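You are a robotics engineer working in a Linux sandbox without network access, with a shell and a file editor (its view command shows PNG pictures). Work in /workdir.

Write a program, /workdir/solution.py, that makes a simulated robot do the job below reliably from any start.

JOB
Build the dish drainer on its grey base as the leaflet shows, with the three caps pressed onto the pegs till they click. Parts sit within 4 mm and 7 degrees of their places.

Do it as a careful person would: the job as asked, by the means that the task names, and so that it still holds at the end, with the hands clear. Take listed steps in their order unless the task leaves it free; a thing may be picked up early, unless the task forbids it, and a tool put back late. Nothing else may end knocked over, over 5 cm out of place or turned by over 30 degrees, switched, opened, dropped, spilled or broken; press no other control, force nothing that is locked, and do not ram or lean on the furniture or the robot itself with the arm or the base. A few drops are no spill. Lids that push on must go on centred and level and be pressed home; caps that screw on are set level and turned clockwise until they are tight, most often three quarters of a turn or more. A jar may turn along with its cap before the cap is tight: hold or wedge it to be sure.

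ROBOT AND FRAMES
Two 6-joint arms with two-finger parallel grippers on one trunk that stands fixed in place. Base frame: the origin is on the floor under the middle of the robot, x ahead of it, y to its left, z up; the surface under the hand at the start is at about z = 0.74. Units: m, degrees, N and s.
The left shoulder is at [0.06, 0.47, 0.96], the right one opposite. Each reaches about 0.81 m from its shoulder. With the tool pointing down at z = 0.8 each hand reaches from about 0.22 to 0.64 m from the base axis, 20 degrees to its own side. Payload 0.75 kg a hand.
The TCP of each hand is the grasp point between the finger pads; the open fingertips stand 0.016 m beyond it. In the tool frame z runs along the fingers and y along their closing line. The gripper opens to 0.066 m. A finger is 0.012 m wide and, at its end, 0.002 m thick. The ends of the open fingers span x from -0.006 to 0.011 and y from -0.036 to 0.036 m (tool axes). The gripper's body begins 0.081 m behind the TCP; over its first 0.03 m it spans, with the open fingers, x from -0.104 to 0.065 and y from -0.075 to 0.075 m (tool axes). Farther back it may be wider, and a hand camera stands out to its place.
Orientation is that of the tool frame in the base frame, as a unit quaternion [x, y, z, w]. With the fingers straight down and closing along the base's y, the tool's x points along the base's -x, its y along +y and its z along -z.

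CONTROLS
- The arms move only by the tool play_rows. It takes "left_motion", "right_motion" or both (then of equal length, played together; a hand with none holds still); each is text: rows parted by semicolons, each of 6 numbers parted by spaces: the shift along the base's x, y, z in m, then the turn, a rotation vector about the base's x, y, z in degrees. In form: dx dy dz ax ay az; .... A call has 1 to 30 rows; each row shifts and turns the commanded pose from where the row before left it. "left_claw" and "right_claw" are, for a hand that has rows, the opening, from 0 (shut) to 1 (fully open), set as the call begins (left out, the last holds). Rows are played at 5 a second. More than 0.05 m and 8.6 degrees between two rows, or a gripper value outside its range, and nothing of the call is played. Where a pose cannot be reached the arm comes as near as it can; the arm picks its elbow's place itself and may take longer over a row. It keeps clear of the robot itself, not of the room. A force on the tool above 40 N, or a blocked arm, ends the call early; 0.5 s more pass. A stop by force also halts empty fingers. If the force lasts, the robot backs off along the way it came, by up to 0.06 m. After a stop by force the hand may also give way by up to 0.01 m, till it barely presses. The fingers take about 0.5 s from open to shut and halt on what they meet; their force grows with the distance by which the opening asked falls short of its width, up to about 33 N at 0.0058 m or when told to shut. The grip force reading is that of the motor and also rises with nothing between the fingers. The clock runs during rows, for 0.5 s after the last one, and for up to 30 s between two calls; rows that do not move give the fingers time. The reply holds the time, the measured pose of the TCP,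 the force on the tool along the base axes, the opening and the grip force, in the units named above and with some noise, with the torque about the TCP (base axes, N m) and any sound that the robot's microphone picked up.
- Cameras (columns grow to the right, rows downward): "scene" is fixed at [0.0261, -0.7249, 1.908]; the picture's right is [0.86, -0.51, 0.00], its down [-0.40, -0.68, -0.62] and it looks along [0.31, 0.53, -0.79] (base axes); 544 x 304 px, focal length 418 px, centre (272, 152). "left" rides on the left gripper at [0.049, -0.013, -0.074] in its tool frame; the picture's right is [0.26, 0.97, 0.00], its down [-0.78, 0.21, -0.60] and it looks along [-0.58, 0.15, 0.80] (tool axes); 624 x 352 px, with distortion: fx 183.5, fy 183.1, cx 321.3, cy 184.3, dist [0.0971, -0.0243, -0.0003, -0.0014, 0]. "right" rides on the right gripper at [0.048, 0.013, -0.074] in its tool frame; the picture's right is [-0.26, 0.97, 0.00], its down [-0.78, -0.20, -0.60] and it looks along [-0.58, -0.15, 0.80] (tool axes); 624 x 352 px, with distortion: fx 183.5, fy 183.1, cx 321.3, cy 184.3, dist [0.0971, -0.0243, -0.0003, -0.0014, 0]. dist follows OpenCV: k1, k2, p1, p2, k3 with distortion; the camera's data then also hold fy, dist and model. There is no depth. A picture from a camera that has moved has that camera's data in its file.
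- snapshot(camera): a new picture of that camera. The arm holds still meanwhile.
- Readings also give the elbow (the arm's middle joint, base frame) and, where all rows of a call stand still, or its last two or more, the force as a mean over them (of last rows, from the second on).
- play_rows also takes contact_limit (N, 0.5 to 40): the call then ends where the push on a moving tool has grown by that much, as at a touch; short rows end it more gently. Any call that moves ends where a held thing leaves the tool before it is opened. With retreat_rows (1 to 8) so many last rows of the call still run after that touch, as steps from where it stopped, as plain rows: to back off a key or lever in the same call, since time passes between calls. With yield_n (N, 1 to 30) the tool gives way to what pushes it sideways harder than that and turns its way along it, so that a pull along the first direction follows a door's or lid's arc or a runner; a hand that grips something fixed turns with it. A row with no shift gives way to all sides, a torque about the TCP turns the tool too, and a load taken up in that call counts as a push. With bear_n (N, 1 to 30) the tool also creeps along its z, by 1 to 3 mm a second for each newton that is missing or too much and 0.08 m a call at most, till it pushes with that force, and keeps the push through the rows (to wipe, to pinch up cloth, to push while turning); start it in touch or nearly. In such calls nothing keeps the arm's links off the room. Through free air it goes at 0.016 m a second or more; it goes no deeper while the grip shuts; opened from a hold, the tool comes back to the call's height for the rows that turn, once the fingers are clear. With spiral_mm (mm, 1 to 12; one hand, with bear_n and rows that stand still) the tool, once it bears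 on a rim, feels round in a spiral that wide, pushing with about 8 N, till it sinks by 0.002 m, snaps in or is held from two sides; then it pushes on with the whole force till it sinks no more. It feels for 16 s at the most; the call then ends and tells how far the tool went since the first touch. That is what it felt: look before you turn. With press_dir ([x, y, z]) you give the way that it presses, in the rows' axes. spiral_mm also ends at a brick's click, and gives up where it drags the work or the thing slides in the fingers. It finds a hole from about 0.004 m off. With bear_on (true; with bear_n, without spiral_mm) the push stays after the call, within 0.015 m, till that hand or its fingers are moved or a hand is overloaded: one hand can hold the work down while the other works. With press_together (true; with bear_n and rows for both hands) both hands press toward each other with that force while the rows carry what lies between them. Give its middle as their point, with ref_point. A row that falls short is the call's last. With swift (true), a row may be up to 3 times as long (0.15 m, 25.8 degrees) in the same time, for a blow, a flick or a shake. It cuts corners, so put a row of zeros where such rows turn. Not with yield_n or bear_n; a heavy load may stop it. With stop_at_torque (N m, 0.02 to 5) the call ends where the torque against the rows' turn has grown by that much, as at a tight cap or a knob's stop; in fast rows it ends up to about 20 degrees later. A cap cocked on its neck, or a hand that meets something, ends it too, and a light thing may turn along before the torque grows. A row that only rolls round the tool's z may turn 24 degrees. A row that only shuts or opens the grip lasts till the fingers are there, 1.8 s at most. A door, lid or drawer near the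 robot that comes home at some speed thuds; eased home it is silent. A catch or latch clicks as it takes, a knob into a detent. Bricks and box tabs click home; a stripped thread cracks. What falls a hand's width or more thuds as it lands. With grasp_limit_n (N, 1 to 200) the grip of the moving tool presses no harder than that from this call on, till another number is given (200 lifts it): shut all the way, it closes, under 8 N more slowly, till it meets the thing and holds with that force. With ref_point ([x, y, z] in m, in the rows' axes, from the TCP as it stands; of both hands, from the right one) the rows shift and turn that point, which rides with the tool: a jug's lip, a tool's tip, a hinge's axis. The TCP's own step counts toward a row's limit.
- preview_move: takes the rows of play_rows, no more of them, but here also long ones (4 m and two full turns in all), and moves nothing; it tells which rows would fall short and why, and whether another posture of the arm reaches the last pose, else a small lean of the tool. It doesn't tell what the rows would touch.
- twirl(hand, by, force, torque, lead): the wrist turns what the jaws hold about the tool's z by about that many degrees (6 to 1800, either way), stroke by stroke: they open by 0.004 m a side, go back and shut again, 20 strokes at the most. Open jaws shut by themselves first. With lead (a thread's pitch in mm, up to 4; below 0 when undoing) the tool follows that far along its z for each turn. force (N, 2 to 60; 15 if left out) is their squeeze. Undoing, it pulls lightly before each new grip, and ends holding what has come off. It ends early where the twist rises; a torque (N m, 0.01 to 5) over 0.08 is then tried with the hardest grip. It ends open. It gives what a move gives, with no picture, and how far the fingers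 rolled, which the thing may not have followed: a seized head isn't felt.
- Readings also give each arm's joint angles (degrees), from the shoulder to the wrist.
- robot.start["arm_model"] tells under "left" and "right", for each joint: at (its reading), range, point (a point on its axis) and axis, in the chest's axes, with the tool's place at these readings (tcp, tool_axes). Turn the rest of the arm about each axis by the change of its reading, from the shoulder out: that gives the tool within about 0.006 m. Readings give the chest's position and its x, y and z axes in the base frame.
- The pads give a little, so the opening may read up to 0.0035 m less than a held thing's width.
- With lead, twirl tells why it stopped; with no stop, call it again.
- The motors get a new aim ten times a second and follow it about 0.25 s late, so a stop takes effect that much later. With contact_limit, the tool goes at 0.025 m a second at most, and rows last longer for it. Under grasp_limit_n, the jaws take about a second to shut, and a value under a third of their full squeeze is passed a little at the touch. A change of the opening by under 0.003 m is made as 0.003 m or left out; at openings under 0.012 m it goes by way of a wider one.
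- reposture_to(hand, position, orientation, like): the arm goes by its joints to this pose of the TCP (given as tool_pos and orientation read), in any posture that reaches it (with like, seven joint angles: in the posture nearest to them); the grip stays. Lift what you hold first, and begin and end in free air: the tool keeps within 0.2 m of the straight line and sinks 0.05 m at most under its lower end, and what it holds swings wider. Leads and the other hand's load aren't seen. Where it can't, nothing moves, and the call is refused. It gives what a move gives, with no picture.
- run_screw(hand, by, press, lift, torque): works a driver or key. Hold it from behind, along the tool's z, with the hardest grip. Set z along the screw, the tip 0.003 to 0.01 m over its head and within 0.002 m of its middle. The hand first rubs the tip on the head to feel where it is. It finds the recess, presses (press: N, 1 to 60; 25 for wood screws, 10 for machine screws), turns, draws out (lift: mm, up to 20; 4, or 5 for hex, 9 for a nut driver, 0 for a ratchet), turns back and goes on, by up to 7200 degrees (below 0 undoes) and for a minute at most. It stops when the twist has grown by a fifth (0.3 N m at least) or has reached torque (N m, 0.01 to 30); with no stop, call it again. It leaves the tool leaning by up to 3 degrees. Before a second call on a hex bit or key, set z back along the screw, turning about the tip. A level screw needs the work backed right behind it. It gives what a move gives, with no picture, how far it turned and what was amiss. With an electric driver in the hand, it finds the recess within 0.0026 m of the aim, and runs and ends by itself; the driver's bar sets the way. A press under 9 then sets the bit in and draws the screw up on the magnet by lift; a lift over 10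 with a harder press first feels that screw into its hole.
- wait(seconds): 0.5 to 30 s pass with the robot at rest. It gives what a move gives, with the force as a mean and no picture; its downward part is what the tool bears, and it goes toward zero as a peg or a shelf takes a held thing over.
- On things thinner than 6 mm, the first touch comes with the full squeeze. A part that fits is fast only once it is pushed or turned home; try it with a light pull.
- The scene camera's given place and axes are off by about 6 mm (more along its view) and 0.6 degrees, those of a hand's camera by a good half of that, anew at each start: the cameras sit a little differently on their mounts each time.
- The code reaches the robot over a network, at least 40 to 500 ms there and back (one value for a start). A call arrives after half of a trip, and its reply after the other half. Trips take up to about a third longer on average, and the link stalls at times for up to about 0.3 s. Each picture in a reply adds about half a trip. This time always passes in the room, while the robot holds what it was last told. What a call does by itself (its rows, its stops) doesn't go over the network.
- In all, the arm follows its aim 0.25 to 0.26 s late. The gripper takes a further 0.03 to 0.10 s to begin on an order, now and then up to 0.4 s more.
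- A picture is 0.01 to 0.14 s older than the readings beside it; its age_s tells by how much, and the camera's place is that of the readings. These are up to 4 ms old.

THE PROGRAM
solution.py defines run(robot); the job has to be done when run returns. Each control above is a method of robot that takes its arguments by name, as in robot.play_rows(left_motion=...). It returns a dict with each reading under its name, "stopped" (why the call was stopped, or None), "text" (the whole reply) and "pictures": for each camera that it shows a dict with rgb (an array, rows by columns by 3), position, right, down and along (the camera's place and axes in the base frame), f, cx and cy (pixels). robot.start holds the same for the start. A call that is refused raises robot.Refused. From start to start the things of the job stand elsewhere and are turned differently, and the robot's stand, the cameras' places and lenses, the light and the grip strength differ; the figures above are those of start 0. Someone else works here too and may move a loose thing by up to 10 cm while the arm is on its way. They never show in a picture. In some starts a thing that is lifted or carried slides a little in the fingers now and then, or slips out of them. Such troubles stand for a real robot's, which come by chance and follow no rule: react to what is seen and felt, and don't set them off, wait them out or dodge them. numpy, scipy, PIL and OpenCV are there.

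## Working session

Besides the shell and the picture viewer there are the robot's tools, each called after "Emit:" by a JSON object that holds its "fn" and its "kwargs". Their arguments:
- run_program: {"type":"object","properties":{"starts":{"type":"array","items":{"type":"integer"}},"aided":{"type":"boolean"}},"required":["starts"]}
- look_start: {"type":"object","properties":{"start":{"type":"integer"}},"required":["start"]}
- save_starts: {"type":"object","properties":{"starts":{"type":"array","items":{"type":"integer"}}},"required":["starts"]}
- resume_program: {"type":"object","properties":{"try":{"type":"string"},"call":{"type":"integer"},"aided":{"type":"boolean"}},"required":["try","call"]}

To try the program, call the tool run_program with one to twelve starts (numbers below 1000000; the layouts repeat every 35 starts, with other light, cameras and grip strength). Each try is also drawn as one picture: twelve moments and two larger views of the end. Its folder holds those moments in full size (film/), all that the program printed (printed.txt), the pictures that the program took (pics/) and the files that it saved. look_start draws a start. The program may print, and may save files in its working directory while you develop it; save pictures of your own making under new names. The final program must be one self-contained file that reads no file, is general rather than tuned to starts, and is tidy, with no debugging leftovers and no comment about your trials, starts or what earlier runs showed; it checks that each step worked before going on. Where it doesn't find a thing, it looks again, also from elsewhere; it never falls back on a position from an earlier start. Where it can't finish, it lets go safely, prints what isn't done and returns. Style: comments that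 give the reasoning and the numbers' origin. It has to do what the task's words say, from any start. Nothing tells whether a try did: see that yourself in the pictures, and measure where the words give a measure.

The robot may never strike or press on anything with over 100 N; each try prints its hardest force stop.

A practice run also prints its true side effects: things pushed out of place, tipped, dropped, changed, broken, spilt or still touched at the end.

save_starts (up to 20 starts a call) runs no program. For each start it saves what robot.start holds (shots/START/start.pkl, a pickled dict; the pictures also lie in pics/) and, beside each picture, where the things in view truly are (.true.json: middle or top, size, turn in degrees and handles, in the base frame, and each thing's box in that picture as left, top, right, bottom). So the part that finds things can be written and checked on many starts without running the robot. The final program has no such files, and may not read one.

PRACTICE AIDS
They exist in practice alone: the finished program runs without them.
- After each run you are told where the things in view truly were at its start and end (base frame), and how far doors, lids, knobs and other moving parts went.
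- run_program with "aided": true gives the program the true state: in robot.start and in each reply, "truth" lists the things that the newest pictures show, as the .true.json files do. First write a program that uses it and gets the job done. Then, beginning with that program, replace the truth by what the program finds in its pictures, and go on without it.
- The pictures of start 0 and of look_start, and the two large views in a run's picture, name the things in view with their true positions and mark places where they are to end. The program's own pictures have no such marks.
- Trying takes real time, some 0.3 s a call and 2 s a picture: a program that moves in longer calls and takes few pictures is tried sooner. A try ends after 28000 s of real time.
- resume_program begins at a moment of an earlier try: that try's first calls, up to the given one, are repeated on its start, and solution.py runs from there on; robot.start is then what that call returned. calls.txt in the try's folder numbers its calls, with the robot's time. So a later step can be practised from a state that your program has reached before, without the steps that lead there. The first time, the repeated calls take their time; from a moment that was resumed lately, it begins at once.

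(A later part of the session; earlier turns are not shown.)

```bash
cd /workdir; cat src/g_arm.py; sed -n 290,302p src/m_job.py; cat src/c_picture.py
```

```text
# ----------------------------------------------------------------------------
# Driving an arm. Each joint is a spring with dry friction: its command has to
# lead it by the sag under its load, plus a band of play toward where it goes.
# ----------------------------------------------------------------------------
GIVE = np.array([0.2, 0.14, 0.15, 0.4, 0.4, 0.8]) * DEG     # turn of each joint per N m
REACH = 0.586           # shoulder to wrist; the straight arm's 0.606 leaves no room to steer
FULL_GAP = 0.066
STILL = np.array([0.03, 0.04, 0.06, 0.1, 0.08, 0.15]) * DEG    # not worth a move: each is some 0.3 mm at the tool


class Stopped(Exception):
    """A move ended early."""


def weight_torques(hand, q):
    """What the links' weights (0.8, 0.7 and 0.8 kg explain the sag) do to the joints."""
    T, points, axes = forward(hand, q)
    masses = ((1, (points[1] + points[2]) / 2, 0.8), (2, (points[2] + points[4]) / 2, 0.7), (3, points[4] + 0.09 * T[:3, 2], 0.8))
    return np.array([sum(9.81 * m * axes[j] @ np.cross(UP, at - points[j]) for link, at, m in masses if link >= j)
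                     for j in range(3)] + [0, 0, 0])


class Arm(Hand):
    def __init__(self, world, name, robot):
        super().__init__(world, name, robot.start)
        self.robot = robot
        self.read(robot.start)
        self.claw, self.wide, self.hold, self.failed = 1.0, np.zeros(6), None, []
        self.lose_command()

    def read(self, reply):
        name, mirror = self.name, -1 if self.name == "left" else 1
        angles = np.delete(reply[name + "_joint angles"], 2) * DEG * (mirror, 1, 1, mirror, 1, mirror)
        self.q = refine(name, angles, pose(Rotation.from_quat(reply[name + "_orientation"]).as_matrix(), reply[name + "_tool_pos"]))
        self.gap, self.force = reply[name + "_finger_gap"], np.array(reply[name + "_contact_force"])
        self.tool.T = self.tool_at(self.q)
        self.heard = " ".join(line for line in reply.get("text", "").splitlines() if line.startswith("heard"))

    def sag_and_play(self, q):
        """The shoulder's friction grows with its load; the bands were measured in small steps to and fro."""
        load = weight_torques(self.name, q)
        return -GIVE * load, np.array([0.3, 0.11 * abs(load[1]) + 0.03, 0.58, 0.1, 0.1, 0.36]) * DEG + self.wide

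    def lose_command(self):
        """At the start and after a stop the command is not known exactly."""
        self.bias, self.side = np.zeros(6), np.zeros(6)
        self.command = forward(self.name, self.q + self.sag_and_play(self.q)[0])[0]

    def lead(self):
        return refine(self.name, refine(self.name, self.q, self.command), self.command) - self.q

    def play(self, commands, still=0, **options):
        """Takes the command through these poses, in rows that stay under the limits of 0.05 m and 8.6 degrees."""
        rows = []
        for T in commands:
            step = np.r_[T[:3, 3] - self.command[:3, 3], rotvec(T[:3, :3] @ self.command[:3, :3].T) / DEG]
            n = 1 + int(max(np.linalg.norm(step[:3]) / 0.049, np.linalg.norm(step[3:]) / 8.5))
            rows += [step / n] * n
            self.command = T
        rows += [np.zeros(6)] * still
        for i in range(0, len(rows), 30):
            text = ";".join(" ".join("%.6f" % v for v in row) for row in rows[i:i + 30])
            reply = self.robot.play_rows(**{self.name + "_motion": text, self.name + "_claw": self.claw}, **options)
            for arm in self.world.hands.values():
                arm.read(reply)
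            if reply["stopped"] or "out of reach" in reply["text"]:
                self.lose_command()
                if "commanded pose is now the measured one" in reply["text"]:
                    self.command = forward(self.name, self.q)[0]
                raise Stopped(reply["stopped"] or "out of reach")
        return reply

    def follow(self, path, still=0, learn=True, push=np.zeros(6)):
        """Takes the joints through these readings. In free air, what is left of the lead is learnt as bias.
        'push' is a force and a torque that the tool is to exert at the end."""
        before, last, side, commands = self.q, self.q.copy(), self.side.copy(), []
        for i, q in enumerate(path):
            moving = np.abs(q - last) > STILL
            side[moving], last[moving] = np.sign(q - last)[moving], q[moving]
            sag, play = self.sag_and_play(q)
            strain = GIVE * (push @ jacobian(self.name, q)) * (i + 1) / len(path)
            command = last + sag + self.bias + play * side + strain
            commands.append(forward(self.name, np.clip(command, JOINT_LOW, JOINT_HIGH))[0])
        self.play(commands, still)
        self.side = side
        if learn:
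            short = (last - self.q) * (last != before)
            far = np.abs(last - before).max() > 8 * DEG
            self.bias += short * (0.6 if far else np.array([0.4, 0.4, 0.35, 0.25, 0.25, 0.25]))
            self.wide += short * side * (0.03 if far else 0.08)

    def line(self, T, step=0.02, still=0, learn=True):
        """Straight to the true pose T."""
        A = self.tool_at(self.q)
        way, turn = T[:3, 3] - A[:3, 3], rotvec(T[:3, :3] @ A[:3, :3].T)
        n = 1 + int(max(np.linalg.norm(way) / step, np.linalg.norm(turn) / (6 * DEG)))
        self.through([pose(rot(turn * s) @ A[:3, :3], A[:3, 3] + way * s) for s in np.arange(1, n + 1) / n], still, learn)

    def miss(self, T, lever=0.05):
        way = untwist(inv(T) @ self.tool_at(self.q))
        return np.linalg.norm(way[:3]) + lever * np.linalg.norm(way[3:])

    def settle(self, T, within=0.7 * MM, step=0.02):
        """The motors' aims come in steps of about 0.5 mm at the tool, so there is no coming nearer than that."""
        for _ in range(4):
            self.line(T, step)
            if self.miss(T) < within:
                break

    def pull_in(self, T, stretch=0.0):
        """T, leant as far as the wrist cannot bend, and drawn level toward the shoulder as far as it is out of reach."""
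        for _ in range(4):
            w = wrist_of(self.name, self.nominal(T))
            over = np.hypot(*w[:2]) - np.sqrt(max((REACH + stretch) ** 2 - w[2] ** 2, 0.01))
            T = shift(*-unit(w[:2]) * max(over, 0)) @ T
            q = self.angles_for(T)
            if q[4] < JOINT_HIGH[4] - 3 * DEG:
                break
            T = pose(rot(forward(self.name, q)[2][4] * 0.7 * (JOINT_HIGH[4] - 4 * DEG - q[4])) @ T[:3, :3], T[:3, 3])
        return T

    def droop(self, T):
        """How far the tool points below the forearm's line. At zero the wrist flips over."""
        _, _, _, roll, bend, _ = inverse(self.name, self.nominal(T))
        return np.sin(bend) * np.cos(roll)

    def drooped(self, T, least):
        axis = heading(self.angles_for(T)[0] + np.pi / 2)
        for _ in range(5):
            T = pose(rot(0.6 * axis * max(least - self.droop(T), 0)) @ T[:3, :3], T[:3, 3])
        return T

    def across(self, A, B, step=0.035):
        """Poses after A up to B. Lean and turn change apart, so that what is level at both ends stays level.
        The turn goes the way round that the hand's joint allows, and the wrist is kept from going straight."""
        ends = []
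        for T in (A, B):
            R = T[:3, :3] @ pointing()
            turn = np.arctan2(R[1, 0] - R[0, 1], R[0, 0] + R[1, 1])
            q = self.angles_for(T)
            ends.append(np.r_[T[:3, 3], rotvec(rot(-turn * UP) @ R), q[0] - q[5] + wrap(turn - q[0] + q[5])])
        change = ends[1] - ends[0]
        n = 1 + int(max(np.linalg.norm(change[:3]) / step, np.linalg.norm(change[3:]) / (7 * DEG)))
        least = min(0.25, self.droop(A), self.droop(B))
        return [self.pull_in(self.drooped(pose(rot(v[6] * UP) @ rot(v[3:6]) @ pointing(), v[:3]), least))
                for v in np.linspace(*ends, n + 1)[1:]]

    def climb(self, T, z, start=None):
        """Straight up or down over T to the height z, in steps that begin and end short."""
        start = T[2, 3] if start is None else start
        s = np.linspace(0, 1, 3 + int(abs(z - start) / 0.03))[1:]
        self.through([self.pull_in(shift(0, 0, start - T[2, 3] + (z - start) * k) @ T) for k in s * s * (3 - 2 * s)])

    def through(self, poses, still=0, learn=True):
        self.follow(list(itertools.accumulate(poses, lambda q, P: self.angles_for(P, q), initial=self.q))[1:], still, learn)

    def grip(self, gap, rows=3):
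        self.claw = float(np.clip(gap / FULL_GAP, 0, 1))
        self.play([], rows)

    def look(self):
        picture = self.world.take(self, self.robot.snapshot(camera=self.name)["pictures"][self.name])
        picture.n = self.robot.n  #dev
        return picture
            if body.parent is None and distance_to(body.shape, body.T, arm.tool.place()) < 0.04:
                self.scene.loosen(body, sigma(0.4, 0.4, 0, 0, 0, 0.15))

    def slacken(self, body, measure=1.0):
        """A held part may have turned or slid between the pads."""
        roll = 1.0 if body.kind in ("hoop", "cap") else 0.2
        pitch = 0.6 if body.kind in ("hoop", "peg") and measure <= 1 else 1.5     # these hang from their grip
        self.scene.loosen(body, sigma(0.5, 0.15, 0.5, roll, pitch, 0.2) * measure, axes=inv(body.T))

    def show(self, arm, body, picture, hover):
        """Steel mirrors wood, and pine is lost before pine: holds the part before a plain ground near by."""
        scene, feet = self.scene, KINDS[body.kind].feet
        if scene.doubt(body, feet) < 0.5 * MM:


# ----------------------------------------------------------------------------
# Pictures
# ----------------------------------------------------------------------------
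def soft(x, zero, one):
    """Rises from 0 at 'zero' to 1 at 'one'."""
    return np.clip((x - zero) / (one - zero), 0, 1)


class Picture:
    """A picture with its lens, and for each material a map of how much a pixel looks like it."""
    _rays = {}

    def __init__(self, data):
        self.rgb = np.asarray(data["rgb"], np.float32)
        self.height, self.width = self.rgb.shape[:2]
        self.focal = np.array([data["f"], data.get("fy", data["f"])])
        self.centre = np.array([data["cx"], data["cy"]])
        self.dist = np.array(data.get("dist", np.zeros(5)), float)
        axes = np.c_[data["right"], data["down"], data["along"]]
        self.given = pose(Rotation.from_matrix(axes).as_matrix(), data["position"])
        self.free = np.ones((self.height, self.width), bool)

    def project(self, X):
        """Pixels of points in the camera's frame, and which of them lie in the picture."""
        z = np.maximum(X[:, 2], 1e-4)
        x, y = X[:, 0] / z, X[:, 1] / z
        r2 = np.minimum(x * x + y * y, 4.0)     # the lens polynomial folds back beyond the corners
        k1, k2, p1, p2, k3 = self.dist
        k = 1 + r2 * (k1 + r2 * (k2 + r2 * k3))
        uv = np.c_[x * k + 2 * p1 * x * y + p2 * (r2 + 2 * x * x), y * k + p1 * (r2 + 2 * y * y) + 2 * p2 * x * y]
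        uv = uv * self.focal + self.centre
        inside = (X[:, 2] > 0.01) & (r2 < 3.3) & (uv > 2).all(1) & (uv < (self.width - 3, self.height - 3)).all(1)
        return uv, inside

    def look_up(self, X):
        """The same for a grid of points, ready for cv2.remap, and without what the fingers hide."""
        uv, inside = self.project(X.reshape(-1, 3))
        uv = uv.reshape(*X.shape[:2], 2).astype(np.float32)
        return uv, inside.reshape(X.shape[:2]) & (cv2.remap(self.free.view(np.uint8), uv, None, cv2.INTER_NEAREST) > 0)

    def rays(self, uv):
        """Directions in the camera's frame, with z = 1."""
        xy = target = (np.asarray(uv, float) - self.centre) / self.focal
        for _ in range(6):
            xy = xy + 0.9 * (target - (self.project(np.c_[xy, np.ones(len(xy))])[0] - self.centre) / self.focal)
        return np.c_[xy, np.ones(len(xy))]

    def coarse_rays(self):
        """The rays of every second pixel."""
        key = (self.width, self.height, *self.focal, *self.centre)
        if key not in self._rays:
            v, u = np.mgrid[0:self.height:2, 0:self.width:2]
            self._rays[key] = self.rays(np.c_[u.ravel(), v.ravel()] + 0.5).astype(np.float32)
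        return self._rays[key]

    def full_size(self, coarse):
        coarse = coarse.reshape((self.height + 1) // 2, (self.width + 1) // 2)
        return cv2.resize(coarse.astype(np.uint8), (self.width, self.height), interpolation=cv2.INTER_NEAREST)

    def hide(self, hulls, camera, margin):
        """Marks what the hulls cover; 'camera' is the camera's pose in their frame."""
        rays = self.coarse_rays()
        hidden = np.zeros(len(rays), bool)
        for planes in (hull.planes for hull in hulls):
            height = (planes[:, :3] @ camera[:3, 3] + planes[:, 3]).astype(np.float32)
            rate = (planes[:, :3] @ camera[:3, :3]).astype(np.float32) @ rays.T
            t = -height[:, None] / np.where(np.abs(rate) < 1e-9, 1e-9, rate)
            hidden |= np.where(rate < 0, t, 0).max(0) < np.where(rate < 0, np.inf, t).min(0)
        disc = cv2.getStructuringElement(cv2.MORPH_ELLIPSE, (2 * margin + 1,) * 2)
        self.free &= cv2.dilate(self.full_size(hidden), disc) == 0

    def classify(self, on_table, usual):
        """Colours are taken as logarithms against the bare table's, which removes light, shade and cast.
        The camera's balance changes with what it sees; where too little of the table shows, the fingers tell it."""
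        self.smooth = cv2.GaussianBlur(self.rgb, (0, 0), 0.6)
        log = np.log(self.smooth + 6)
        warm, green, light = log[..., 0] - log[..., 2], log[..., 1] - (log[..., 0] + log[..., 2]) / 2, log.mean(2)
        grey = self.free & (np.abs(warm - 0.1) < 0.25) & (np.abs(green - 0.02) < 0.06) & (self.smooth.max(2) < 250)
        bare, own = grey & on_table, cv2.erode((~self.free).view(np.uint8), np.ones((15, 15))) > 0
        tint = np.array([np.median(warm[own]), np.median(green[own]), 0])
        if bare.sum() < 2000 and usual:
            self.white = tint + np.median(usual, 0)
        else:
            bare = next(mask for mask in (bare, grey, self.free) if mask.sum() >= 300)
            bare = bare & (light >= np.percentile(light[bare], 30))
            self.white = np.array([np.median(c[bare]) for c in (warm, green, light)])
            usual.append(self.white - tint)
        warm, green, light = warm - self.white[0], green - self.white[1], light - self.white[2]
        brown = soft(warm, 0.15, 0.38)
        yellow = soft(green - 0.06 * warm, -0.01, 0.03)
        teal = soft(green - 0.5 * warm, 0.22, 0.42) * soft(-warm, 0.12, 0.3)
        gloss = soft(green - 0.5 * warm, 0.04, 0.14) * soft(green, 0.01, 0.05)     # the cup pales toward its outline
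        shade = max(np.median(usual, 0)[2] - self.white[2] - 0.1, 0)      # all the table that shows may lie in the hand's shadow
        self.like = {PINE: brown * yellow, TEAL: teal, GLOSS: gloss, WALNUT: brown * (1 - yellow),
                     GREY: soft(shade - light - 2.0 * np.minimum(warm, 0.2), 0.25, 0.6) * (1 - brown) * (1 - teal)}
        self.bare = soft(-np.abs(warm), -0.22, -0.12) * soft(-np.abs(green), -0.09, -0.05) * soft(light, -1.0, -0.7)
        self.light = light
```

```bash
cd /workdir; ls; ls -d */042_start131 2>/dev/null; ls -d 042_start131 */042* | head -20; grep -n "PLACE\|plunge\|home\|TROUBLE\|WIDE\|show\|down" $(ls -d */042_start131 042_start131 2>/dev/null | head -1)/log.txt | tail -50 | cut -c1-200
```

```text
dev
explib.py
pics
plot.py
runs
shots
solution.py
src
src_bak_1656
src_bak_1935
start0
tmp
tools.py
runs/042_start131
runs/042_start126
runs/042_start127
runs/042_start129
runs/042_start130
runs/042_start131
runs/042_start133
runs/042_start134
runs/042_start135
runs/042_start136
runs/042_start137
runs/042_start138
runs/042_start151
203:248   home [0.6 -1.1 -0.1] 0.4
214:265 PLACE right hoop [0.489 0.075 0.768] reach 0.565 lean 41 q456 -3 33 -40
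217:273   plunge [-0. -0.1 18.4] 0.1 0 [2.2 1. 16.1] F [4.2 4.9 5.2] sd [0.6 0.9 0.5 0.9] 
220:284   plunge [-0.8 -0.5 17.7] 1.0 1 [0.1 1. 13.9] F [-9.8 -13.4 1.2] sd [0.6 0.9 0.9 0.9] 
221:285   plunge [-0.8 -0.5 17.7] 1.0 1 [0.4 0.7 7.5] F [0.5 1.6 2.4] sd [0.6 0.9 0.9 0.9] 
222:286   down [0.1 0.2 -0.5] F [0.9 1.4 3.5]
224:287   home [1.3 0.6 -0.3] -0.1
235:307 PLACE right hoop [0.441 0.079 0.768] reach 0.553 lean 36 q456 5 36 -41
238:319   plunge [-0.3 -0.4 19.] 0.6 1 [2.7 1.2 16.6] F [2.8 3.5 5.3] sd [0.6 0.8 0.8 0.8] 
241:336   plunge [-0.3 1.3 20.1] 1.3 3 [-1.3 0.9 12.5] F [2.8 1.5 1.5] sd [0.6 1. 1.1 1.] 
242:337   plunge [-0.3 1.3 20.1] 1.3 3 [-1.4 0.5 8.1] F [-2.1 -1. 2.4] sd [0.6 1. 1.1 1.] 
243:338   down [-1.1 -0.2 0.1] F [-3.8 -4.2 4.3]
245:339   home [1. -0.1 -0.1] 0.0
256:354 PLACE right hoop [0.393 0.084 0.768] reach 0.565 lean 31 q456 -23 52 -15
259:360   show [-0.018 0.013 0.] 0.54 0.52
261:363    WIDE [20.16 0.95] [1.4 -0.5 0. -0.5 -1.2 -0.2]
263:365   show [-0.018 0.013 0.] 0.71 0.97
265:367   show [0.022 0. 0.] 0.75 0.90
267:373   plunge [-0.4 0.3 20.2] 0.6 0 [0.5 1.5 16.5] F [0.9 0.9 5.6] sd [0.8 0.8 0.6 0.8] 
270:378   show [-0.018 0.013 0.] 0.60 0.66
272:390   plunge [0.7 0.2 20.6] 0.8 2 [2.2 1.2 17.3] F [2.6 3.9 7.5] sd [0.7 0.6 0.6 0.7] 
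275:395   show [-0.018 0.013 0.] 0.54 0.56
277:404   plunge [-0.6 -0.4 18.6] 0.9 1 [-1. -0.1 13.8] F [0.2 1.3 4.1] sd [0.6 0.5 0.6 0.5] 
278:405   plunge [-0.6 -0.4 18.6] 0.9 1 [-0.7 0.6 8.5] F [-0.9 0.3 3.1] sd [0.6 0.5 0.6 0.5] 
279:406   down [-0.6 0.6 0.6] F [-0.3 2. 3.9]
281:407   home [1. 0.3 0.7] 0.7
292:429 PLACE right hoop [0.346 0.087 0.768] reach 0.550 lean 31 q456 -26 51 -7
295:435   show [-0.018 0.013 0.] 0.54 0.56
297:450   plunge [2.7 -0.6 19.7] 2.9 3 [3.1 0.3 16.9] F [0.9 2.1 6.] sd [0.6 0.5 0.5 0.5] 
300:455   show [-0.018 0.013 0.] 0.56 0.57
302:461   plunge [-0.8 0.3 20.7] 0.8 0 [-1. 0.7 12.2] F [0.4 1.3 2.2] sd [0.6 0.5 0.6 0.5] 
303:462   plunge [-0.8 0.3 20.7] 0.8 0 [-0.4 0.6 7.3] F [0. 0.8 2.7] sd [0.6 0.5 0.6 0.5] 
304:463   down [1.6 0.8 0.3] F [0.5 2.4 4.8]
306:464   home [2.7 0.6 0.6] 0.7
317:484    WIDE [11.85 0.79] [9.2 1.7 -0.1 1.1 -6.4 1.4]
318:484 PLACE right hoop [0.298 0.091 0.768] reach 0.576 lean 14 q456 -7 70 -15
320:488    WIDE [23.43 0.75] [10.3 6.6 1. 3.9 -7.3 1.8]
322:490   show [0.007 -0.021 0.] 0.45 0.66
324:492   show [-0.007 -0.021 0.] 0.45 0.58
326:507   plunge [-2.4 -6.9 22.2] 7.3 3 [-2.4 -8.5 17.2] F [-4.1 -14.1 8.3] sd [0.7 0.3 0.7 0.3] 
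328:510    WIDE [14.89 0.98] [6. 0.5 -0.2 0.3 -3.9 1.2]
330:512   show [-0.007 -0.021 0.] 0.48 1.38
332:514   show [0.007 -0.021 0.] 0.48 0.99
334:529   plunge [-6.6 -24.5 19.6] 25.4 3 [-5.7 -20.8 14.6] F [-2.4 -9.3 0.] sd [1. 0.4 1. 0.4] 
335:530   plunge [-6.6 -24.5 19.6] 25.4 3 [-5.8 -19.2 8.3] F [-2.6 -8.4 0.7] sd [1. 0.4 1. 0.4] 
336:531   down [-5.5 -17.4 1.9] F [0.7 2.1 2.8]
337:532   down [-6.2 -20.4 -3.] F [-3.9 -15.2 -0.3]
339:533    WIDE [23.79 0.79] [-4.5 3.3 0.8 1.9 2.7 -1.]
340:533   home [-8.3 -25.1 -2.1] -0.1
342:537 TROUBLE the hoop is not where it wasls: cannot access '042_start131': No such file or directory
```

```bash
cd /workdir; cat src/i_plan.py
```

```text
# ----------------------------------------------------------------------------
# Planning: which hand takes a part how. Costs are squares of how far a hold
# is from an easy one, each in the measure at which it begins to matter.
# ----------------------------------------------------------------------------
class Kind:
    """How a sort of part is handled. 'turns' is in how many headings it looks alike, 'entry' how deep it goes
    into its seat, and 'care' how much more than a pick its seating needs an arm that is not stretched.
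    A fallen part has a Kind of its own, with the poses in which it lies on the table ('rest') and topples ('brink')."""

    def __init__(self, name, width, turns, entry, care, span, grasps, rest=None, brink=None):
        self.name, self.shape, self.width, self.entry, self.care = name, SHAPES[name], width * MM, entry * MM, care
        self.rest, self.brink = rest, brink
        self.feet = np.array([(-span / 2, 0, 0), (span / 2, 0, 0)]) * MM
        self.turns = np.array([flat(0, 0, 2 * np.pi * i / turns) for i in range(turns)])
        self.grasps, self.cost = (np.array(column) for column in zip(*grasps))


def bar_grasps(offsets, yaws=(0,)):
    """Across the bar with the tips 4 mm over its underside. Far off its middle its weight would turn it,
    and with much tilt the camera comes down on it.
    Right by the stand the hand has to lean sideways; the pads then roll the bar till it lies square in them."""
    square = [(pose(pointing(0, tilt), (x * MM, 0, 0.0228)), (x / 42) ** 2 + 0.4 * (tilt < 5) + 2 * (tilt > 35))
              for x in offsets for tilt in (-15, 0, 12, 22, 31, 39)]
    leaning = [(pose(pointing(0, 0, roll), (x * MM, 0, 0.012)) @ shift(0, 0, -0.0164), 20.0) for x in (-25, 0) for roll in (-20, 20)]
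    return [(flat(0, 0, yaw * DEG) @ G, cost) for yaw in yaws for G, cost in square + leaning]


KINDS = {kind.name: kind for kind in (
    Kind("bearer", 20, 2, 9, 1, 190, bar_grasps((-55, -40, -20, 0, 20, 40))),
    Kind("hoop rail", 22, 2, 15, 1, 240, bar_grasps((-65, -45, -25, 0, 25, 45))),
    Kind("peg rail", 22, 1, 15, 1, 240, bar_grasps((-65, -45, -25, 0, 25, 45), (0, 180))),
    # The sleeve is round, so the hand may roll about it. Over 20 degrees of tilt, one foot is out of the picture.
    Kind("hoop", 13, 2, 17, 2, 76, [(pose(pointing(0, tilt, roll), (0, 0, 0.0925)), ((tilt - 12) / 25) ** 2 + 2.5 * (tilt > 20))
                                for tilt in (-12, 0, 10, 16, 24, 32, 40) for roll in range(-36, 37, 9)]),
    # A low grip leaves the foot less lever against the pads; from a steep one the foot is hidden.
    Kind("peg", 14, 24, 17, 2, 0, [(pose(pointing(0, tilt), (0, 0, z * MM)), ((tilt - 28) / 15) ** 2 + (z - 66) / 50)
                                for tilt in (12, 20, 28, 35, 42, 49) for z in (66, 86)]),
    # A cap is lower than the fingertips are long, so it is taken by their last 13 mm.
    Kind("cap", 18, 24, 12, 1, 0, [(pose(pointing(0, tilt), (0, 0, 0.0085)) @ shift(-0.0034, 0, -0.011), ((tilt - 18) / 25) ** 2)
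                                for tilt in (-28, -15, 0, 11, 20, 28, 36, 43)]
         + [(pose(pointing(0, tilt), (0, 0, 0.0115)) @ shift(-0.0005, 0, -0.0135), 8.0) for tilt in (43, 49, 54)]),
    Kind("cup", 54, 24, 15, 1, 0, [(pose(pointing(0, tilt), (0, 0, 0.076)), ((tilt - 12) / 30) ** 2)
                                for tilt in (-28, -15, 0, 12, 22, 31, 39)]))}


def by_the_tips(R, point, depth):
    """The grasp in which the middle of the fingers' ends is that far beyond the point."""
    return pose(R, point) @ shift(-0.0034, 0, depth - 0.0164)


def fallen_round(name, radius, height, depth):
    """A hand that takes a lying part leaning by some 45 degrees, stands it up by leaning as much the other way.
    One that is upside down is first laid on its side. 'height' is where on its axis it is taken."""
    kind, rest = KINDS[name], shift(-height, 0, radius) @ pose(rot([0, 90 * DEG, 0]))
    grasps = [(by_the_tips(pointing(0, side * tilt), (0, 0, height), depth), 0.0)
              for side in (1, -1) for tilt in (20, 38, 45, 53, 62, 90, 127, 135, 142)]
    return Kind(name, kind.width / MM, 24, kind.entry / MM, 1, 0, grasps, rest)


def fallen_hoop():
    """The sleeve lies 6 mm over the table, so the hand may lean by 20 degrees at most to take it."""
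    grasps = [(by_the_tips(pointing(0, 0, side * roll), (0, 0, 0.0915), depth * MM), (8 - depth) / 2)
              for side in (1, -1) for roll, depth in ((15, 8), (35, 8), (55, 5), (70, 2), (78, 3), (88, 4))]
    return Kind("hoop", 13, 2, 17, 1, 76, grasps, shift(0, 0.05, 0.003) @ pose(rot([88 * DEG, 0, 0])))


def fallen_bar(name, quarters):
    """A bar that has rolled by quarter turns cannot be set upright with a finger under it. It is taken by the last
    8 mm of the fingers, and set on an edge 5 degrees past its balance; any farther and the hand would touch the table."""
    sizes, side = (SHAPES[name].boxes[0][1][1] * 2, 0.026 if name == "bearer" else 0.028), np.sign(quarters)
    wide, tall = sizes[::-1] if quarters % 2 else sizes

    def lying(quarters, tall):
        return shift(0, 0, tall / 2) @ pose(rot([quarters * np.pi / 2, 0, 0])) @ shift(0, 0, -sizes[1] / 2)

    offsets = (-30, 30) if name == "bearer" and quarters % 2 else (-30, 0, 30)     # no finger goes into the middle notch
    grasps = [(inv(lying(quarters, tall)) @ by_the_tips(pointing(yaw, tilt), (x * MM, 0, tall), 0.008), (x / 40) ** 2)
              for yaw in (0, 180) for tilt in (0, 8, 20, 32) for x in offsets]
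    edge = shift(0, -side * tall / 2, 0)
    brink = edge @ pose(rot([side * (np.arctan(tall / wide) - 5 * DEG), 0, 0])) @ inv(edge) @ lying(quarters - side, wide)
    return Kind(name, wide / MM, 1, 0, 1, 0, grasps, lying(quarters, tall), shift(0, 0, -MM) @ brink)


FALLEN = {"peg": fallen_round("peg", 0.007, 0.07, 0.0025), "cap": fallen_round("cap", 0.009, 0.0088, 0.004),
          "cup": fallen_round("cup", 0.027, 0.058, 0.01), "hoop": fallen_hoop(),
          **{(name, quarters): fallen_bar(name, quarters) for name in ("bearer", "hoop rail", "peg rail") for quarters in (-2, -1, 1, 2)}}


def handling(name, X):
    """How a part in the pose X is handled."""
    if name in FALLEN:
        return KINDS[name] if X[2, 2] > np.cos(25 * DEG) else FALLEN[name]
    return FALLEN.get((name, round(np.arctan2(X[2, 1], X[2, 2]) / (np.pi / 2))), KINDS[name])


# The leaflet's steps in their order, with the seats in the tray's frame: bearers on its floor, rails 15 mm deep
# in their notches, hoops and pegs down in their holes, caps 12 mm over the pegs' tips, the cup on its pin.
STEPS = (("bearer", [flat(x, 0, 90 * DEG, 0.006) for x in (-0.12, 0.12)]),
         ("hoop rail", [shift(0, y, 0.017) for y in (-0.076, 0)]),
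         ("peg rail", [shift(0, 0.076, 0.017)]),
         ("hoop", [flat(0.048 * i, -0.038, 90 * DEG, 0.028) for i in range(-2, 3)]),
         ("peg", [shift(x, 0.076, 0.028) for x in (-0.096, -0.036, 0.024)]),
         ("cap", [shift(x, 0.076, 0.126) for x in (-0.096, -0.036, 0.024)]),
         ("cup", [shift(0.108, 0.076, 0.045)]))


# The room that the hand has to have. Where that leaves no way, it may brush a thing and go nearer its joints' ends.
USUAL, LENIENT = 0.0015, -0.002


def beyond(value, limit, measure):
    return (np.maximum(value - limit, 0) / measure) ** 2


def strain(arm, T, care=1.0, lenient=False):
    """The cost of tool poses; infinite out of reach, near a joint's end or near the straight wrist."""
    _, shoulder, _, roll, bend, spin = np.moveaxis(arm.angles_for(T), -1, 0) / DEG
    wrist = wrist_of(arm.name, arm.nominal(T))
    reach = np.maximum(np.linalg.norm(wrist, axis=-1), np.linalg.norm(wrist + 0.025 * UP, axis=-1))
    lean = np.arccos(np.clip(-T[..., 2, 2], -1, 1)) / DEG
    cost = (care * (beyond(reach, 0.5, 0.045) + beyond(reach, REACH, 0.002)) + beyond(-reach, -0.3, 0.07) + beyond(shoulder, 65, 1)
            + beyond(-bend, -45, 15) + (roll / 50) ** 2 + beyond(np.abs(spin), 90, 40) + (lean / 32) ** 2 + beyond(lean, 60, 10))
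    for failed in arm.failed:   # holds within some 5 cm and 25 degrees of one that has failed are shunned
        cost = cost + 8 * np.exp(-((((T - failed) * (1, 1, 1, 12)) / 0.6) ** 2).sum((-2, -1)))
    possible = ((reach < REACH + 0.008 + 0.004 * lenient) & (reach > 0.17) & (shoulder < 69 + lenient) & (bend > 18 - 9 * lenient)
                & (bend < 118 + 4 * lenient) & (np.abs(roll) < 80 + 6 * lenient) & (np.abs(spin) < 155 + 10 * lenient))
    return np.where(possible, cost, np.inf)


class Obstacles:
    """Bodies, given as shapes with their poses, together with the table and the robot's own stand."""

    def __init__(self, bodies):
        self.bodies = [(shape, T) for shape, T in bodies]
        self.balls = np.vstack([np.c_[apply(T, shape.bulk[:, :3]), shape.bulk[:, 3]] for shape, T in self.bodies] or np.zeros((1, 4)))

    def clearance(self, poses, gap, load=None):
        """How near the hand comes to anything in these poses. 'load' is the hull of what it carries."""
        hulls = fingers(round(gap / MM)) + PALM + ([] if load is None else [load])
        planes, firsts = np.vstack([h.planes for h in hulls]), np.cumsum([0] + [len(h.planes) for h in hulls[:-1]])
        least, poses = 0.05, np.array(poses)
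        for T in poses:
            balls = self.balls[np.linalg.norm(self.balls[:, :3] - T[:3, 3] + 0.06 * T[:3, 2], axis=1) < 0.22]
            if len(balls):
                outside = np.maximum.reduceat(apply(inv(T), balls[:, :3]) @ planes[:, :3].T + planes[:, 3], firsts, axis=1)
                least = min(least, (outside.min(1) - balls[:, 3]).min())
        # Corners against faces. Heights are known better than places, hence the 4 mm to their credit.
        corners = np.vstack([apply(T, np.vstack([h.corners for h in hulls])) for T in poses])
        least = min(least, corners[:, 2].min() - TABLE_Z + 0.004)
        for shape, T in self.bodies:
            local = apply(inv(T), corners[corners[:, 2] < T[2, 3] + shape.high[2] + 0.04])
            for low, high, _ in shape.boxes if len(local) else ():
                least = min(least, np.maximum(low - local, local - high).max(1).min() + 0.004)
        # The robot keeps the whole box round the gripper off its stand, by these limits (from preview_move),
        # and each arm's foot is about 0.1 m in radius.
        x, y, z = np.vstack([corners] + [apply(T, PALM_BOX) for T in poses]).T
        feet = np.hypot(x - SHOULDER["left"][0], np.abs(y) - SHOULDER["left"][1])[:len(corners)]
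        return min(least, np.maximum(x - 0.152, z - 0.88).min(), np.maximum(x - 0.175, z - 0.835).min(), feet.min() - 0.11)


def backed_off(arm, T, way):
    """The empty hand leaves a hold along its fingers for 25 mm, then upward."""
    return arm.pull_in(shift(0, 0, max(way - 0.025, 0)) @ T @ shift(0, 0, -min(way, 0.025)), 0.012 * (way < 0.03))


def load_hull(shape, in_tool):
    box = np.array(list(itertools.product(*zip(np.maximum(shape.low, (-1, -1, 0)), np.minimum(shape.high, (1, 1, 0.11))))))
    return Hull(apply(in_tool, box) / MM)


class Site:
    """A pose of a part, and the cost of holding it there by arm, turn and grasp. Room is checked on demand."""

    def __init__(self, arms, kind, X, obstacles=None, seated=False, grasps=None, margin=USUAL):
        self.arms, self.kind, self.obstacles, self.margin = list(arms), kind, obstacles, margin
        self.grasps = kind.grasps if grasps is None else grasps
        self.holds = X @ kind.turns[:, None] @ self.grasps
        self.cost = np.array([strain(arm, self.holds, kind.care if seated else 1.0, margin == LENIENT) for arm in self.arms])
        self.checked = np.isinf(self.cost)

    def check(self, a, grasp):
        """Whether the cheapest turn for this arm and grasp has been checked; if not, it is now."""
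        turn = self.cost[a, :, grasp].argmin()
        if self.checked[a, turn, grasp]:
            return True
        arm, T, kind = self.arms[a], self.holds[turn, grasp], self.kind
        room = self.obstacles.clearance([T], kind.width + 0.008)
        if room > self.margin:
            room = min(room, self.obstacles.clearance([backed_off(arm, T, way) for way in (0.012, 0.025, 0.05, 0.09)], kind.width + 0.008))
        if room > self.margin:
            lifted = [arm.pull_in(shift(0, 0, up) @ T, 0.01 * (up < 0.04)) for up in (0.012, 0.03, 0.055, 0.085, 0.12)]
            room = min(room, self.obstacles.clearance(lifted, kind.width))
        if room > self.margin and np.linalg.norm(lifted[-1][:2, 3] - T[:2, 3]) > 0.003:
            room = min(room, self.obstacles.clearance(lifted[1:], kind.width, load_hull(kind.shape, inv(self.grasps[grasp]))) + 0.002)
        self.cost[a, turn, grasp] += beyond(-room, -0.008, 0.003) if room > self.margin else np.inf
        self.checked[a, turn, grasp] = True
        return False

    def best_hold(self):
        """Its cost and its turn."""
        while True:
            a, turn, grasp = np.unravel_index(self.cost.argmin(), self.cost.shape)
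            if self.check(a, grasp):
                return self.cost[a, turn, grasp], self.kind.turns[turn]


def best_legs(start, end, relays=(), tolls=(), limit=np.inf, fewest=1):
    """The cheapest way to carry a part from site to site, in up to three legs by way of the relays. It is sought as if
    there were room everywhere, and anew whenever a hold on it turns out tight. Returns the cost and the legs,
    each as arm, grasp in the part's frame and number of the relay (None for the end)."""
    sites, kind = [*relays, start, end], start.kind
    cost = np.array([site.cost.min(1).ravel() for site in sites])
    grasping = np.tile(kind.cost, len(start.arms))
    for _ in range(2500):
        held, laid = [cost[-2] + grasping], []
        for _ in range(2 * bool(relays)):
            laid.append((held[-1] + cost[:-2]).min(1) + tolls)
            held.append((laid[-1][:, None] + cost[:-2]).min(0) + grasping)
        totals = (np.array(held) + cost[-1]).min(1)
        last = fewest - 1 + totals[fewest - 1:].argmin()
        if totals[last] >= limit:
            break
        legs, to = [], -1
        for leg in range(last, -1, -1):
            hold = (held[leg] + cost[to]).argmin()
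            source = (laid[leg - 1] + cost[:-2, hold]).argmin() if leg else -2
            legs.insert(0, (source, to, *divmod(hold, len(kind.cost))))
            to = source
        holds = sorted((i, a, grasp) for source, to, a, grasp in legs for i in (source, to))
        tight = next((i for i, a, grasp in holds if not sites[i].check(a, grasp)), None)
        if tight is None:
            return totals[last], [(start.arms[a], kind.turns[sites[source].cost[a, :, grasp].argmin()] @ kind.grasps[grasp],
                                   None if to < 0 else to) for source, to, a, grasp in legs]
        cost[tight] = sites[tight].cost.min(1).ravel()
    return np.inf, []
```

```bash
cd /workdir; cat src/b_shapes.py; cat src/a_geom.py
```

```text
# ----------------------------------------------------------------------------
# The parts. Each has its origin in the middle of its underside, z up and x
# along its length. The sizes were measured in close pictures of the parts.
# ----------------------------------------------------------------------------
TABLE, PINE, WALNUT, GREY, TEAL, GLOSS, STEEL, PAPER, HOLE, RIDGE, WIRE = range(11)

DIM = dict(TRAY_L=325, TRAY_W=227.2, TRAY_H=19.8, TRAY_WALL=3, TRAY_FLOOR=6,
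           POCKET_X=120, POCKET_W=25.1, POCKET_Y=102.7, POCKET_Y0=83, POCKET_H=14,
           BEARER_L=200, BEARER_W=20, BEARER_H=26, BN_X=76, BN_W=23.4, BN_D=8,
           RAIL_L=300, RAIL_W=22, RAIL_H=28, RN_X=120, RN_W=20.8, RN_D=7,
           HOOP_PITCH=48, HOOP_HOLE=3.1, PEG_X0=-96, PEG_PITCH=60, PEG_HOLE=7.3, PIN_X=108, PIN_R=3.7, PIN_H=15,
           HOLDER_L=219.3, HOLDER_W=164.5, HOLDER_H=23.7, HOLDER_HOOP_Y=28, HOLDER_PEG_Y=-65, HOLDER_PITCH=44, HOLDER_PEG_PITCH=66,
           HOOP_SPAN=76, HOOP_H=91.5, WIRE_R=3.0, BEND_R=18, SLEEVE_R=6.4, SLEEVE_L=31,
           PEG_R=7, PEG_H=109.5, TIP_R=4.5, TIP_H=12, CAP_R=8.9, CAP_H=17.6, CAP_TOP=6.3, CAP_SIDE=14.5, CUP_R=27, CUP_H=88.3, LIP_R=27.5, LIP_Z=86.8)


class Shape:
    """Solids that hide what lies behind them, and the edges that show in a picture."""

    def __init__(self):
        self.boxes, self.rods, self.balls, self.edges, self.holes = [], [], [], [], []

    def line(self, a, b, kind=-1, spacing=2.5 * MM):
        a, b = np.array(a, float), np.array(b, float)
        n = max(2, int(np.linalg.norm(b - a) / spacing))
        s = (np.arange(n)[:, None] + 0.5) / n
        self.edges.append((a + s * (b - a), np.tile(unit(b - a), (n, 1)), kind, np.linalg.norm(b - a) / n))

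    @staticmethod
    def circle(centre, radius, axis):
        """Points and tangents, counter-clockwise about the axis."""
        n = max(16, int(2 * np.pi * radius / (2.5 * MM)))
        u = unit(np.cross(axis, [0.1, 1.0, 0.05]))
        v = np.cross(axis, u)
        a = np.arange(n)[:, None] * 2 * np.pi / n
        return centre + radius * (np.cos(a) * u + np.sin(a) * v), np.cos(a) * v - np.sin(a) * u

    def ring(self, centre, radius, kind=-1, axis=UP):
        P, D = self.circle(centre, radius, axis)
        self.edges.append((P, D, kind, 2 * np.pi * radius / len(P)))

    def rod(self, a, b, radius, material, ends=(True, True)):
        a, b = np.array(a, float), np.array(b, float)
        self.rods.append((a, b, radius, material))
        for end, wanted in zip((a, b), ends):
            if wanted:
                self.ring(end, radius, axis=unit(b - a))

    def bar(self, length, width, height, material, notches=(), notch_width=0.0, notch_z=(0.0, 0.0)):
        """A bar with notches cut across its top or its underside."""
        on_top = notch_z[0] > 0
        xs = [-length / 2] + [x + s * notch_width / 2 for x in notches for s in (-1, 1)] + [length / 2]
        cut, rim, back = (notch_z[0], height, 0.0) if on_top else (notch_z[1], 0.0, height)
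        profile = [(-length / 2, back)]
        for i, (x0, x1) in enumerate(zip(xs, xs[1:])):
            z = cut if i % 2 else rim
            profile += [(x0, z), (x1, z)]
            if i % 2 == 0:
                self.boxes.append(((x0, -width / 2, 0.0), (x1, width / 2, height), material))
        if notches:
            self.boxes.append(((xs[0], -width / 2, min(cut, back)), (xs[-1], width / 2, max(cut, back)), material))
        profile.append((length / 2, back))
        for (x0, z0), (x1, z1) in zip(profile, profile[1:] + profile[:1]):
            self.line((x0, -width / 2, z0), (x0, width / 2, z0))
            for y in (-width / 2, width / 2):
                self.line((x0, y, z0), (x1, y, z1))

    def done(self):
        self.P, self.D = (np.vstack([e[i] for e in self.edges]) for i in (0, 1))
        self.kind, self.step = (np.concatenate([np.full(len(e[0]), e[i]) for e in self.edges]) for i in (2, 3))
        self.group = np.concatenate([np.full(len(e[0]), i) for i, e in enumerate(self.edges)])
        corners = [np.array(c) for b in self.boxes for c in b[:2]]
        corners += [end + s * r[2] for r in self.rods for end in r[:2] for s in (-1, 1)]
        self.low, self.high = np.min(corners, 0), np.max(corners, 0)
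        self.material = (self.boxes + self.rods)[0][-1]
        self.holes += [e[0].mean(0) for e in self.edges if e[2] == HOLE]
        # What the hand has to stay clear of, as balls: points on the boxes' edges, and the rods.
        balls = [np.c_[e[0][::2], np.zeros(len(e[0][::2]))] for e in self.edges if e[2] != HOLE and self.boxes]
        for a, b, radius, _ in self.rods:
            if radius < 0.02:
                balls.append(np.linspace(np.r_[a, radius], np.r_[b, radius], 2 + int(np.linalg.norm(b - a) / 0.006)))
            else:
                balls += [np.c_[P, np.zeros(len(P))] for c in np.linspace(a, b, 9) for P in [self.circle(c, radius, UP)[0][::3]]]
        self.bulk = np.vstack(balls)
        return self

    def skin(self):
        """Some sixty points all over the main material, 1 mm deep."""
        random, points = np.random.default_rng(0), []
        for eye in unit(random.normal(size=(20, 3))):
            rays = random.uniform(self.low, self.high, (300, 3)) - eye
            depth, material = self.cast(eye, rays, MM)
            points += [eye + rays[i] * depth[i] for i in np.flatnonzero(material == self.material)[:3]]
        return np.array(points)

    def contour(self, eye):
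        """Edge points with tangent, kind, spacing and the number of their edge. Rods add their two outlines,
        but wires their middle line: a wire mirrors its surroundings, and only both edges together tell it."""
        out = [(self.P, self.D, self.kind, self.step, self.group)]
        for i, (a, b, radius, material) in enumerate(self.rods):
            axis, length = unit(b - a), np.linalg.norm(b - a)
            away = (eye - a) - ((eye - a) @ axis) * axis
            c = radius / max(np.linalg.norm(away), 1e-9)
            if c < 0.95:
                n = max(2, int(length / (2.5 * MM)))
                middle = a + (np.arange(n)[:, None] + 0.5) / n * (b - a)
                across = np.sqrt(1 - c * c) * np.cross(axis, unit(away))
                sides = [unit(away)] if material == STEEL else [c * unit(away) + across, c * unit(away) - across]
                for k, side in enumerate(sides):
                    out.append((middle + radius * side, np.tile(axis, (n, 1)), np.full(n, WIRE if material == STEEL else -1),
                                np.full(n, length / n), np.full(n, len(self.edges) + 2 * i + k)))
        for i, (centre, radius) in enumerate(self.balls):
            P, D = self.circle(centre, radius, unit(eye - centre))
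            P, D = P[P[:, 2] < centre[2]], D[P[:, 2] < centre[2]]
            out.append((P, D, np.full(len(P), -1), np.full(len(P), 0.4 * radius), np.full(len(P), 900 + i)))
        return [np.concatenate(column) for column in zip(*out)]

    def cast(self, eye, rays, shrink=0.0):
        """Where each ray first meets the shape, in ray lengths, and the material there."""
        depth, material = np.full(len(rays), np.inf), np.zeros(len(rays), int)
        rays = np.where(np.abs(rays) < 1e-9, 1e-9, rays)
        near = np.flatnonzero(np.isfinite(_box_hit(eye, rays, self.low, self.high, inside=True)))
        if len(near):
            r = rays[near]
            hits = [_box_hit(eye, r, np.add(lo, shrink), np.subtract(hi, shrink)) for lo, hi, _ in self.boxes]
            hits += [_rod_hit(eye, r, a, b, radius, shrink) for a, b, radius, _ in self.rods]
            depth[near] = np.min(hits, 0)
            material[near] = np.array([solid[-1] for solid in self.boxes + self.rods])[np.argmin(hits, 0)]
        return depth, material * np.isfinite(depth)


def _box_hit(eye, rays, low, high, inside=False):
    a, b = (low - eye) / rays, (high - eye) / rays
    enter, leave = np.minimum(a, b).max(1), np.maximum(a, b).min(1)
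    return np.where((enter <= leave) & ((leave if inside else enter) > 0), enter, np.inf)


def _rod_hit(eye, rays, a, b, radius, shrink):
    axis, length = unit(b - a), np.linalg.norm(b - a)
    along, e = rays @ axis + 1e-12, (eye - a) @ axis
    r, o = rays - along[:, None] * axis, eye - a - e * axis
    A, B = (r * r).sum(1) + 1e-9, r @ o
    disc = B * B - A * (o @ o - (radius - shrink) ** 2)
    root = np.sqrt(np.maximum(disc, 0))
    c0, c1 = (shrink - e) / along, (length - shrink - e) / along
    enter = np.maximum((-B - root) / A, np.minimum(c0, c1))
    leave = np.minimum((-B + root) / A, np.maximum(c0, c1))
    return np.where((disc > 0) & (enter <= leave) & (enter > 0), enter, np.inf)


def make_shapes(D):
    d = type("D", (), {k: v * MM for k, v in D.items()})
    S = {name: Shape() for name in ("tray", "bearer", "rail", "hoop rail", "peg rail", "holder", "hoop", "peg", "cap", "cup", "leaflet")}
    s = S["tray"]
    x, y = d.TRAY_L / 2, d.TRAY_W / 2
    s.boxes.append(((-x, -y, 0), (x, y, d.TRAY_FLOOR), GREY))
    for k in (-1, 1):
        xs, ys = sorted((k * x, k * (x - d.TRAY_WALL))), sorted((k * y, k * (y - d.TRAY_WALL)))
        s.boxes += [((xs[0], -y, 0), (xs[1], y, d.TRAY_H), GREY), ((-x, ys[0], 0), (x, ys[1], d.TRAY_H), GREY)]
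        for z in (0.002, d.TRAY_H):     # its foot and its corners are rounded
            s.line((k * x, -y + 0.015, z), (k * x, y - 0.015, z))
            s.line((-x + 0.015, k * y, z), (x - 0.015, k * y, z))
        for m in (-1, 1):
            x0, x1 = k * d.POCKET_X - d.POCKET_W / 2, k * d.POCKET_X + d.POCKET_W / 2
            s.line((x0, m * d.POCKET_Y, d.POCKET_H), (x1, m * d.POCKET_Y, d.POCKET_H), RIDGE)
            for xx in (x0, x1):
                s.line((xx, m * d.POCKET_Y0, d.POCKET_H), (xx, m * d.POCKET_Y, d.POCKET_H), RIDGE)
    S["bearer"].bar(d.BEARER_L, d.BEARER_W, d.BEARER_H, PINE, (-d.BN_X, 0, d.BN_X), d.BN_W, (d.BEARER_H - d.BN_D, d.BEARER_H))
    for name in ("rail", "hoop rail", "peg rail"):
        S[name].bar(d.RAIL_L, d.RAIL_W, d.RAIL_H, PINE, (-d.RN_X, d.RN_X), d.RN_W, (0, d.RN_D))
    for i in range(-2, 3):
        S["hoop rail"].ring((i * d.HOOP_PITCH, 0, d.RAIL_H), d.HOOP_HOLE, HOLE)
    for i in range(3):
        S["peg rail"].ring((d.PEG_X0 + i * d.PEG_PITCH, 0, d.RAIL_H), d.PEG_HOLE, HOLE)
    S["peg rail"].rod((d.PIN_X, 0, d.RAIL_H), (d.PIN_X, 0, d.RAIL_H + d.PIN_H), d.PIN_R, STEEL, (False, True))
    S["holder"].bar(d.HOLDER_L, d.HOLDER_W, d.HOLDER_H, WALNUT)
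    S["leaflet"].bar(0.1, 0.44, 0.3, PAPER)     # an A3 sheet with its stand behind it
    s = S["hoop"]
    s.rod((-d.SLEEVE_L / 2, 0, d.HOOP_H), (d.SLEEVE_L / 2, 0, d.HOOP_H), d.SLEEVE_R, TEAL)
    for k in (-1, 1):
        x = k * d.HOOP_SPAN / 2
        bend = [(x - k * d.BEND_R * (1 - np.cos(a)), 0, d.HOOP_H - d.BEND_R * (1 - np.sin(a))) for a in np.linspace(0, np.pi / 2, 4)]
        s.rod((x, 0, d.WIRE_R), bend[0], d.WIRE_R, STEEL, (False, False))
        s.balls.append((np.array([x, 0, d.WIRE_R]), d.WIRE_R))
        for a, b in zip(bend, bend[1:] + [(k * d.SLEEVE_L / 2, 0, d.HOOP_H)]):
            s.rod(a, b, d.WIRE_R, STEEL, (False, False))
    S["peg"].rod((0, 0, 0), (0, 0, d.PEG_H - d.TIP_H), d.PEG_R, PINE)
    S["peg"].rod((0, 0, d.PEG_H - d.TIP_H), (0, 0, d.PEG_H), d.TIP_R, PINE, (False, True))
    S["cap"].rod((0, 0, 0), (0, 0, d.CAP_SIDE), d.CAP_R, TEAL)
    S["cap"].rod((0, 0, d.CAP_SIDE), (0, 0, d.CAP_H), d.CAP_TOP, TEAL, (False, True))
    S["cup"].rod((0, 0, 0), (0, 0, d.LIP_Z), d.CUP_R, GLOSS, (True, False))
    S["cup"].rod((0, 0, d.LIP_Z), (0, 0, d.CUP_H), d.LIP_R, GLOSS)
    for name in ("cap", "cup"):     # each has its socket underneath
        S[name].holes.append(np.zeros(3))
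    return {name: shape.done() for name, shape in S.items()}


SHAPES = make_shapes(DIM)
WIRE_R = DIM['WIRE_R'] * MM


class Hull:
    """A convex solid whose corners are given in mm."""

    def __init__(self, corners):
        self.corners = np.array(list(corners), float) * MM
        self.planes = np.unique(ConvexHull(self.corners).equations.round(6), axis=0)


# The finger on the tool's +y side at an opening of zero: the blade, and the bulge and root behind it.
# Triangulated from how its edges move in the hand's picture as the gripper opens.
FINGER = [[(8.3, 0, 16.4), (-1.5, 0, 16.4), (8.3, 2, 16.4), (-1.5, 2, 16.4), (19, 5, -37), (19, 25, -37),
           (-27.5, 7, -58), (-27.5, 29, -58), (17, 7, -58), (17, 29, -58)],
          [(x, y, z) for y in (6, 27) for x, z in ((19, -37), (24, -42), (26, -48), (25, -54), (21, -59), (16, -85),
                                                   (-27.5, -85), (-27.5, -58))]]
# The three straight edges near its tip that show against the background, with the finger on their left.
FINGER_EDGES = np.array([[(8.26, 0.09, 16.39), (-1.45, -0.04, 16.22)], [(15.64, 17.55, -20), (8.26, 2.04, 16.39)],
                         [(-1.45, -0.04, 16.22), (-16.09, 3.99, -25)]]) * MM
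# The box that the task gives round the gripper's body. The body itself is a cross, as the other hand's camera
# shows: the fingers' rail, the small camera on its stalk, the large housing opposite, and the trunk up to the wrist.
PALM_BOX = np.array(list(itertools.product((-104, 65), (-75, 75), (-81, -111)))) * MM
PALM = [Hull(itertools.product((-18, 15), (-75, 75), (-71, -103))),
        Hull((x, y, z) for y in (-27, 27) for x, z in ((57, -68), (67, -80), (54, -99), (15, -112), (15, -88))),
        Hull(itertools.product((-104, -28), (-30, 30), (-90, -145))),
        Hull([*itertools.product((-30, 26), (-35, 35), (-85,)), *itertools.product((-35, 35), (-35, 35), (-230,))])]


@functools.lru_cache(None)
def fingers(gap_mm):
    return [Hull((x, side * (y + gap_mm / 2), z) for x, y, z in corners) for side in (1, -1) for corners in FINGER]
import contextlib
import functools
import itertools

import cv2
import numpy as np
from scipy import ndimage
from scipy.optimize import linear_sum_assignment
from scipy.spatial import ConvexHull
from scipy.spatial.transform import Rotation

MM = 0.001
DEG = np.pi / 180
UP = np.array([0.0, 0.0, 1.0])
HANDS = ("left", "right")


# ----------------------------------------------------------------------------
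# Poses are 4 x 4 matrices; a twist is (shift, rotation vector).
# ----------------------------------------------------------------------------
def pose(R=None, t=(0, 0, 0)):
    T = np.eye(4)
    if R is not None:
        T[:3, :3] = R
    T[:3, 3] = t
    return T


def shift(x=0.0, y=0.0, z=0.0):
    return pose(None, (x, y, z))


def rot(vector):
    return cv2.Rodrigues(np.asarray(vector, float))[0]


def rotvec(R):
    return Rotation.from_matrix(R[:3, :3]).as_rotvec()


def flat(x, y, yaw, z=0.0):
    """A level pose."""
    return pose(rot([0, 0, yaw]), (x, y, z))


def yaw_of(T):
    return np.arctan2(T[1, 0], T[0, 0])


def inv(T):
    return pose(T[:3, :3].T, -T[:3, :3].T @ T[:3, 3])


def twist(xi):
    return pose(rot(xi[3:]), xi[:3])


def untwist(T):
    return np.r_[T[:3, 3], rotvec(T)]


def apply(T, points):
    return np.asarray(points, float) @ T[:3, :3].T + T[:3, 3]


def unit(v):
    return v / (np.linalg.norm(v, axis=-1, keepdims=True) + 1e-12)


def wrap(angle, period=2 * np.pi):
    return (angle + period / 2) % period - period / 2


def heading(angle):
    return np.stack([np.cos(angle), np.sin(angle), 0.0 * angle], -1)


def pointing(yaw=0.0, tilt=0.0, roll=0.0):
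    """A tool that points down with its camera at the back. 'tilt' swings its tips forward about their closing
    line, 'roll' swings them to the left, and 'yaw' then turns it all about the upright. In degrees."""
    return rot(UP * yaw * DEG) @ rot([roll * DEG, 0, 0]) @ rot([0, -tilt * DEG, 0]) @ np.diag([-1.0, 1, -1])
```

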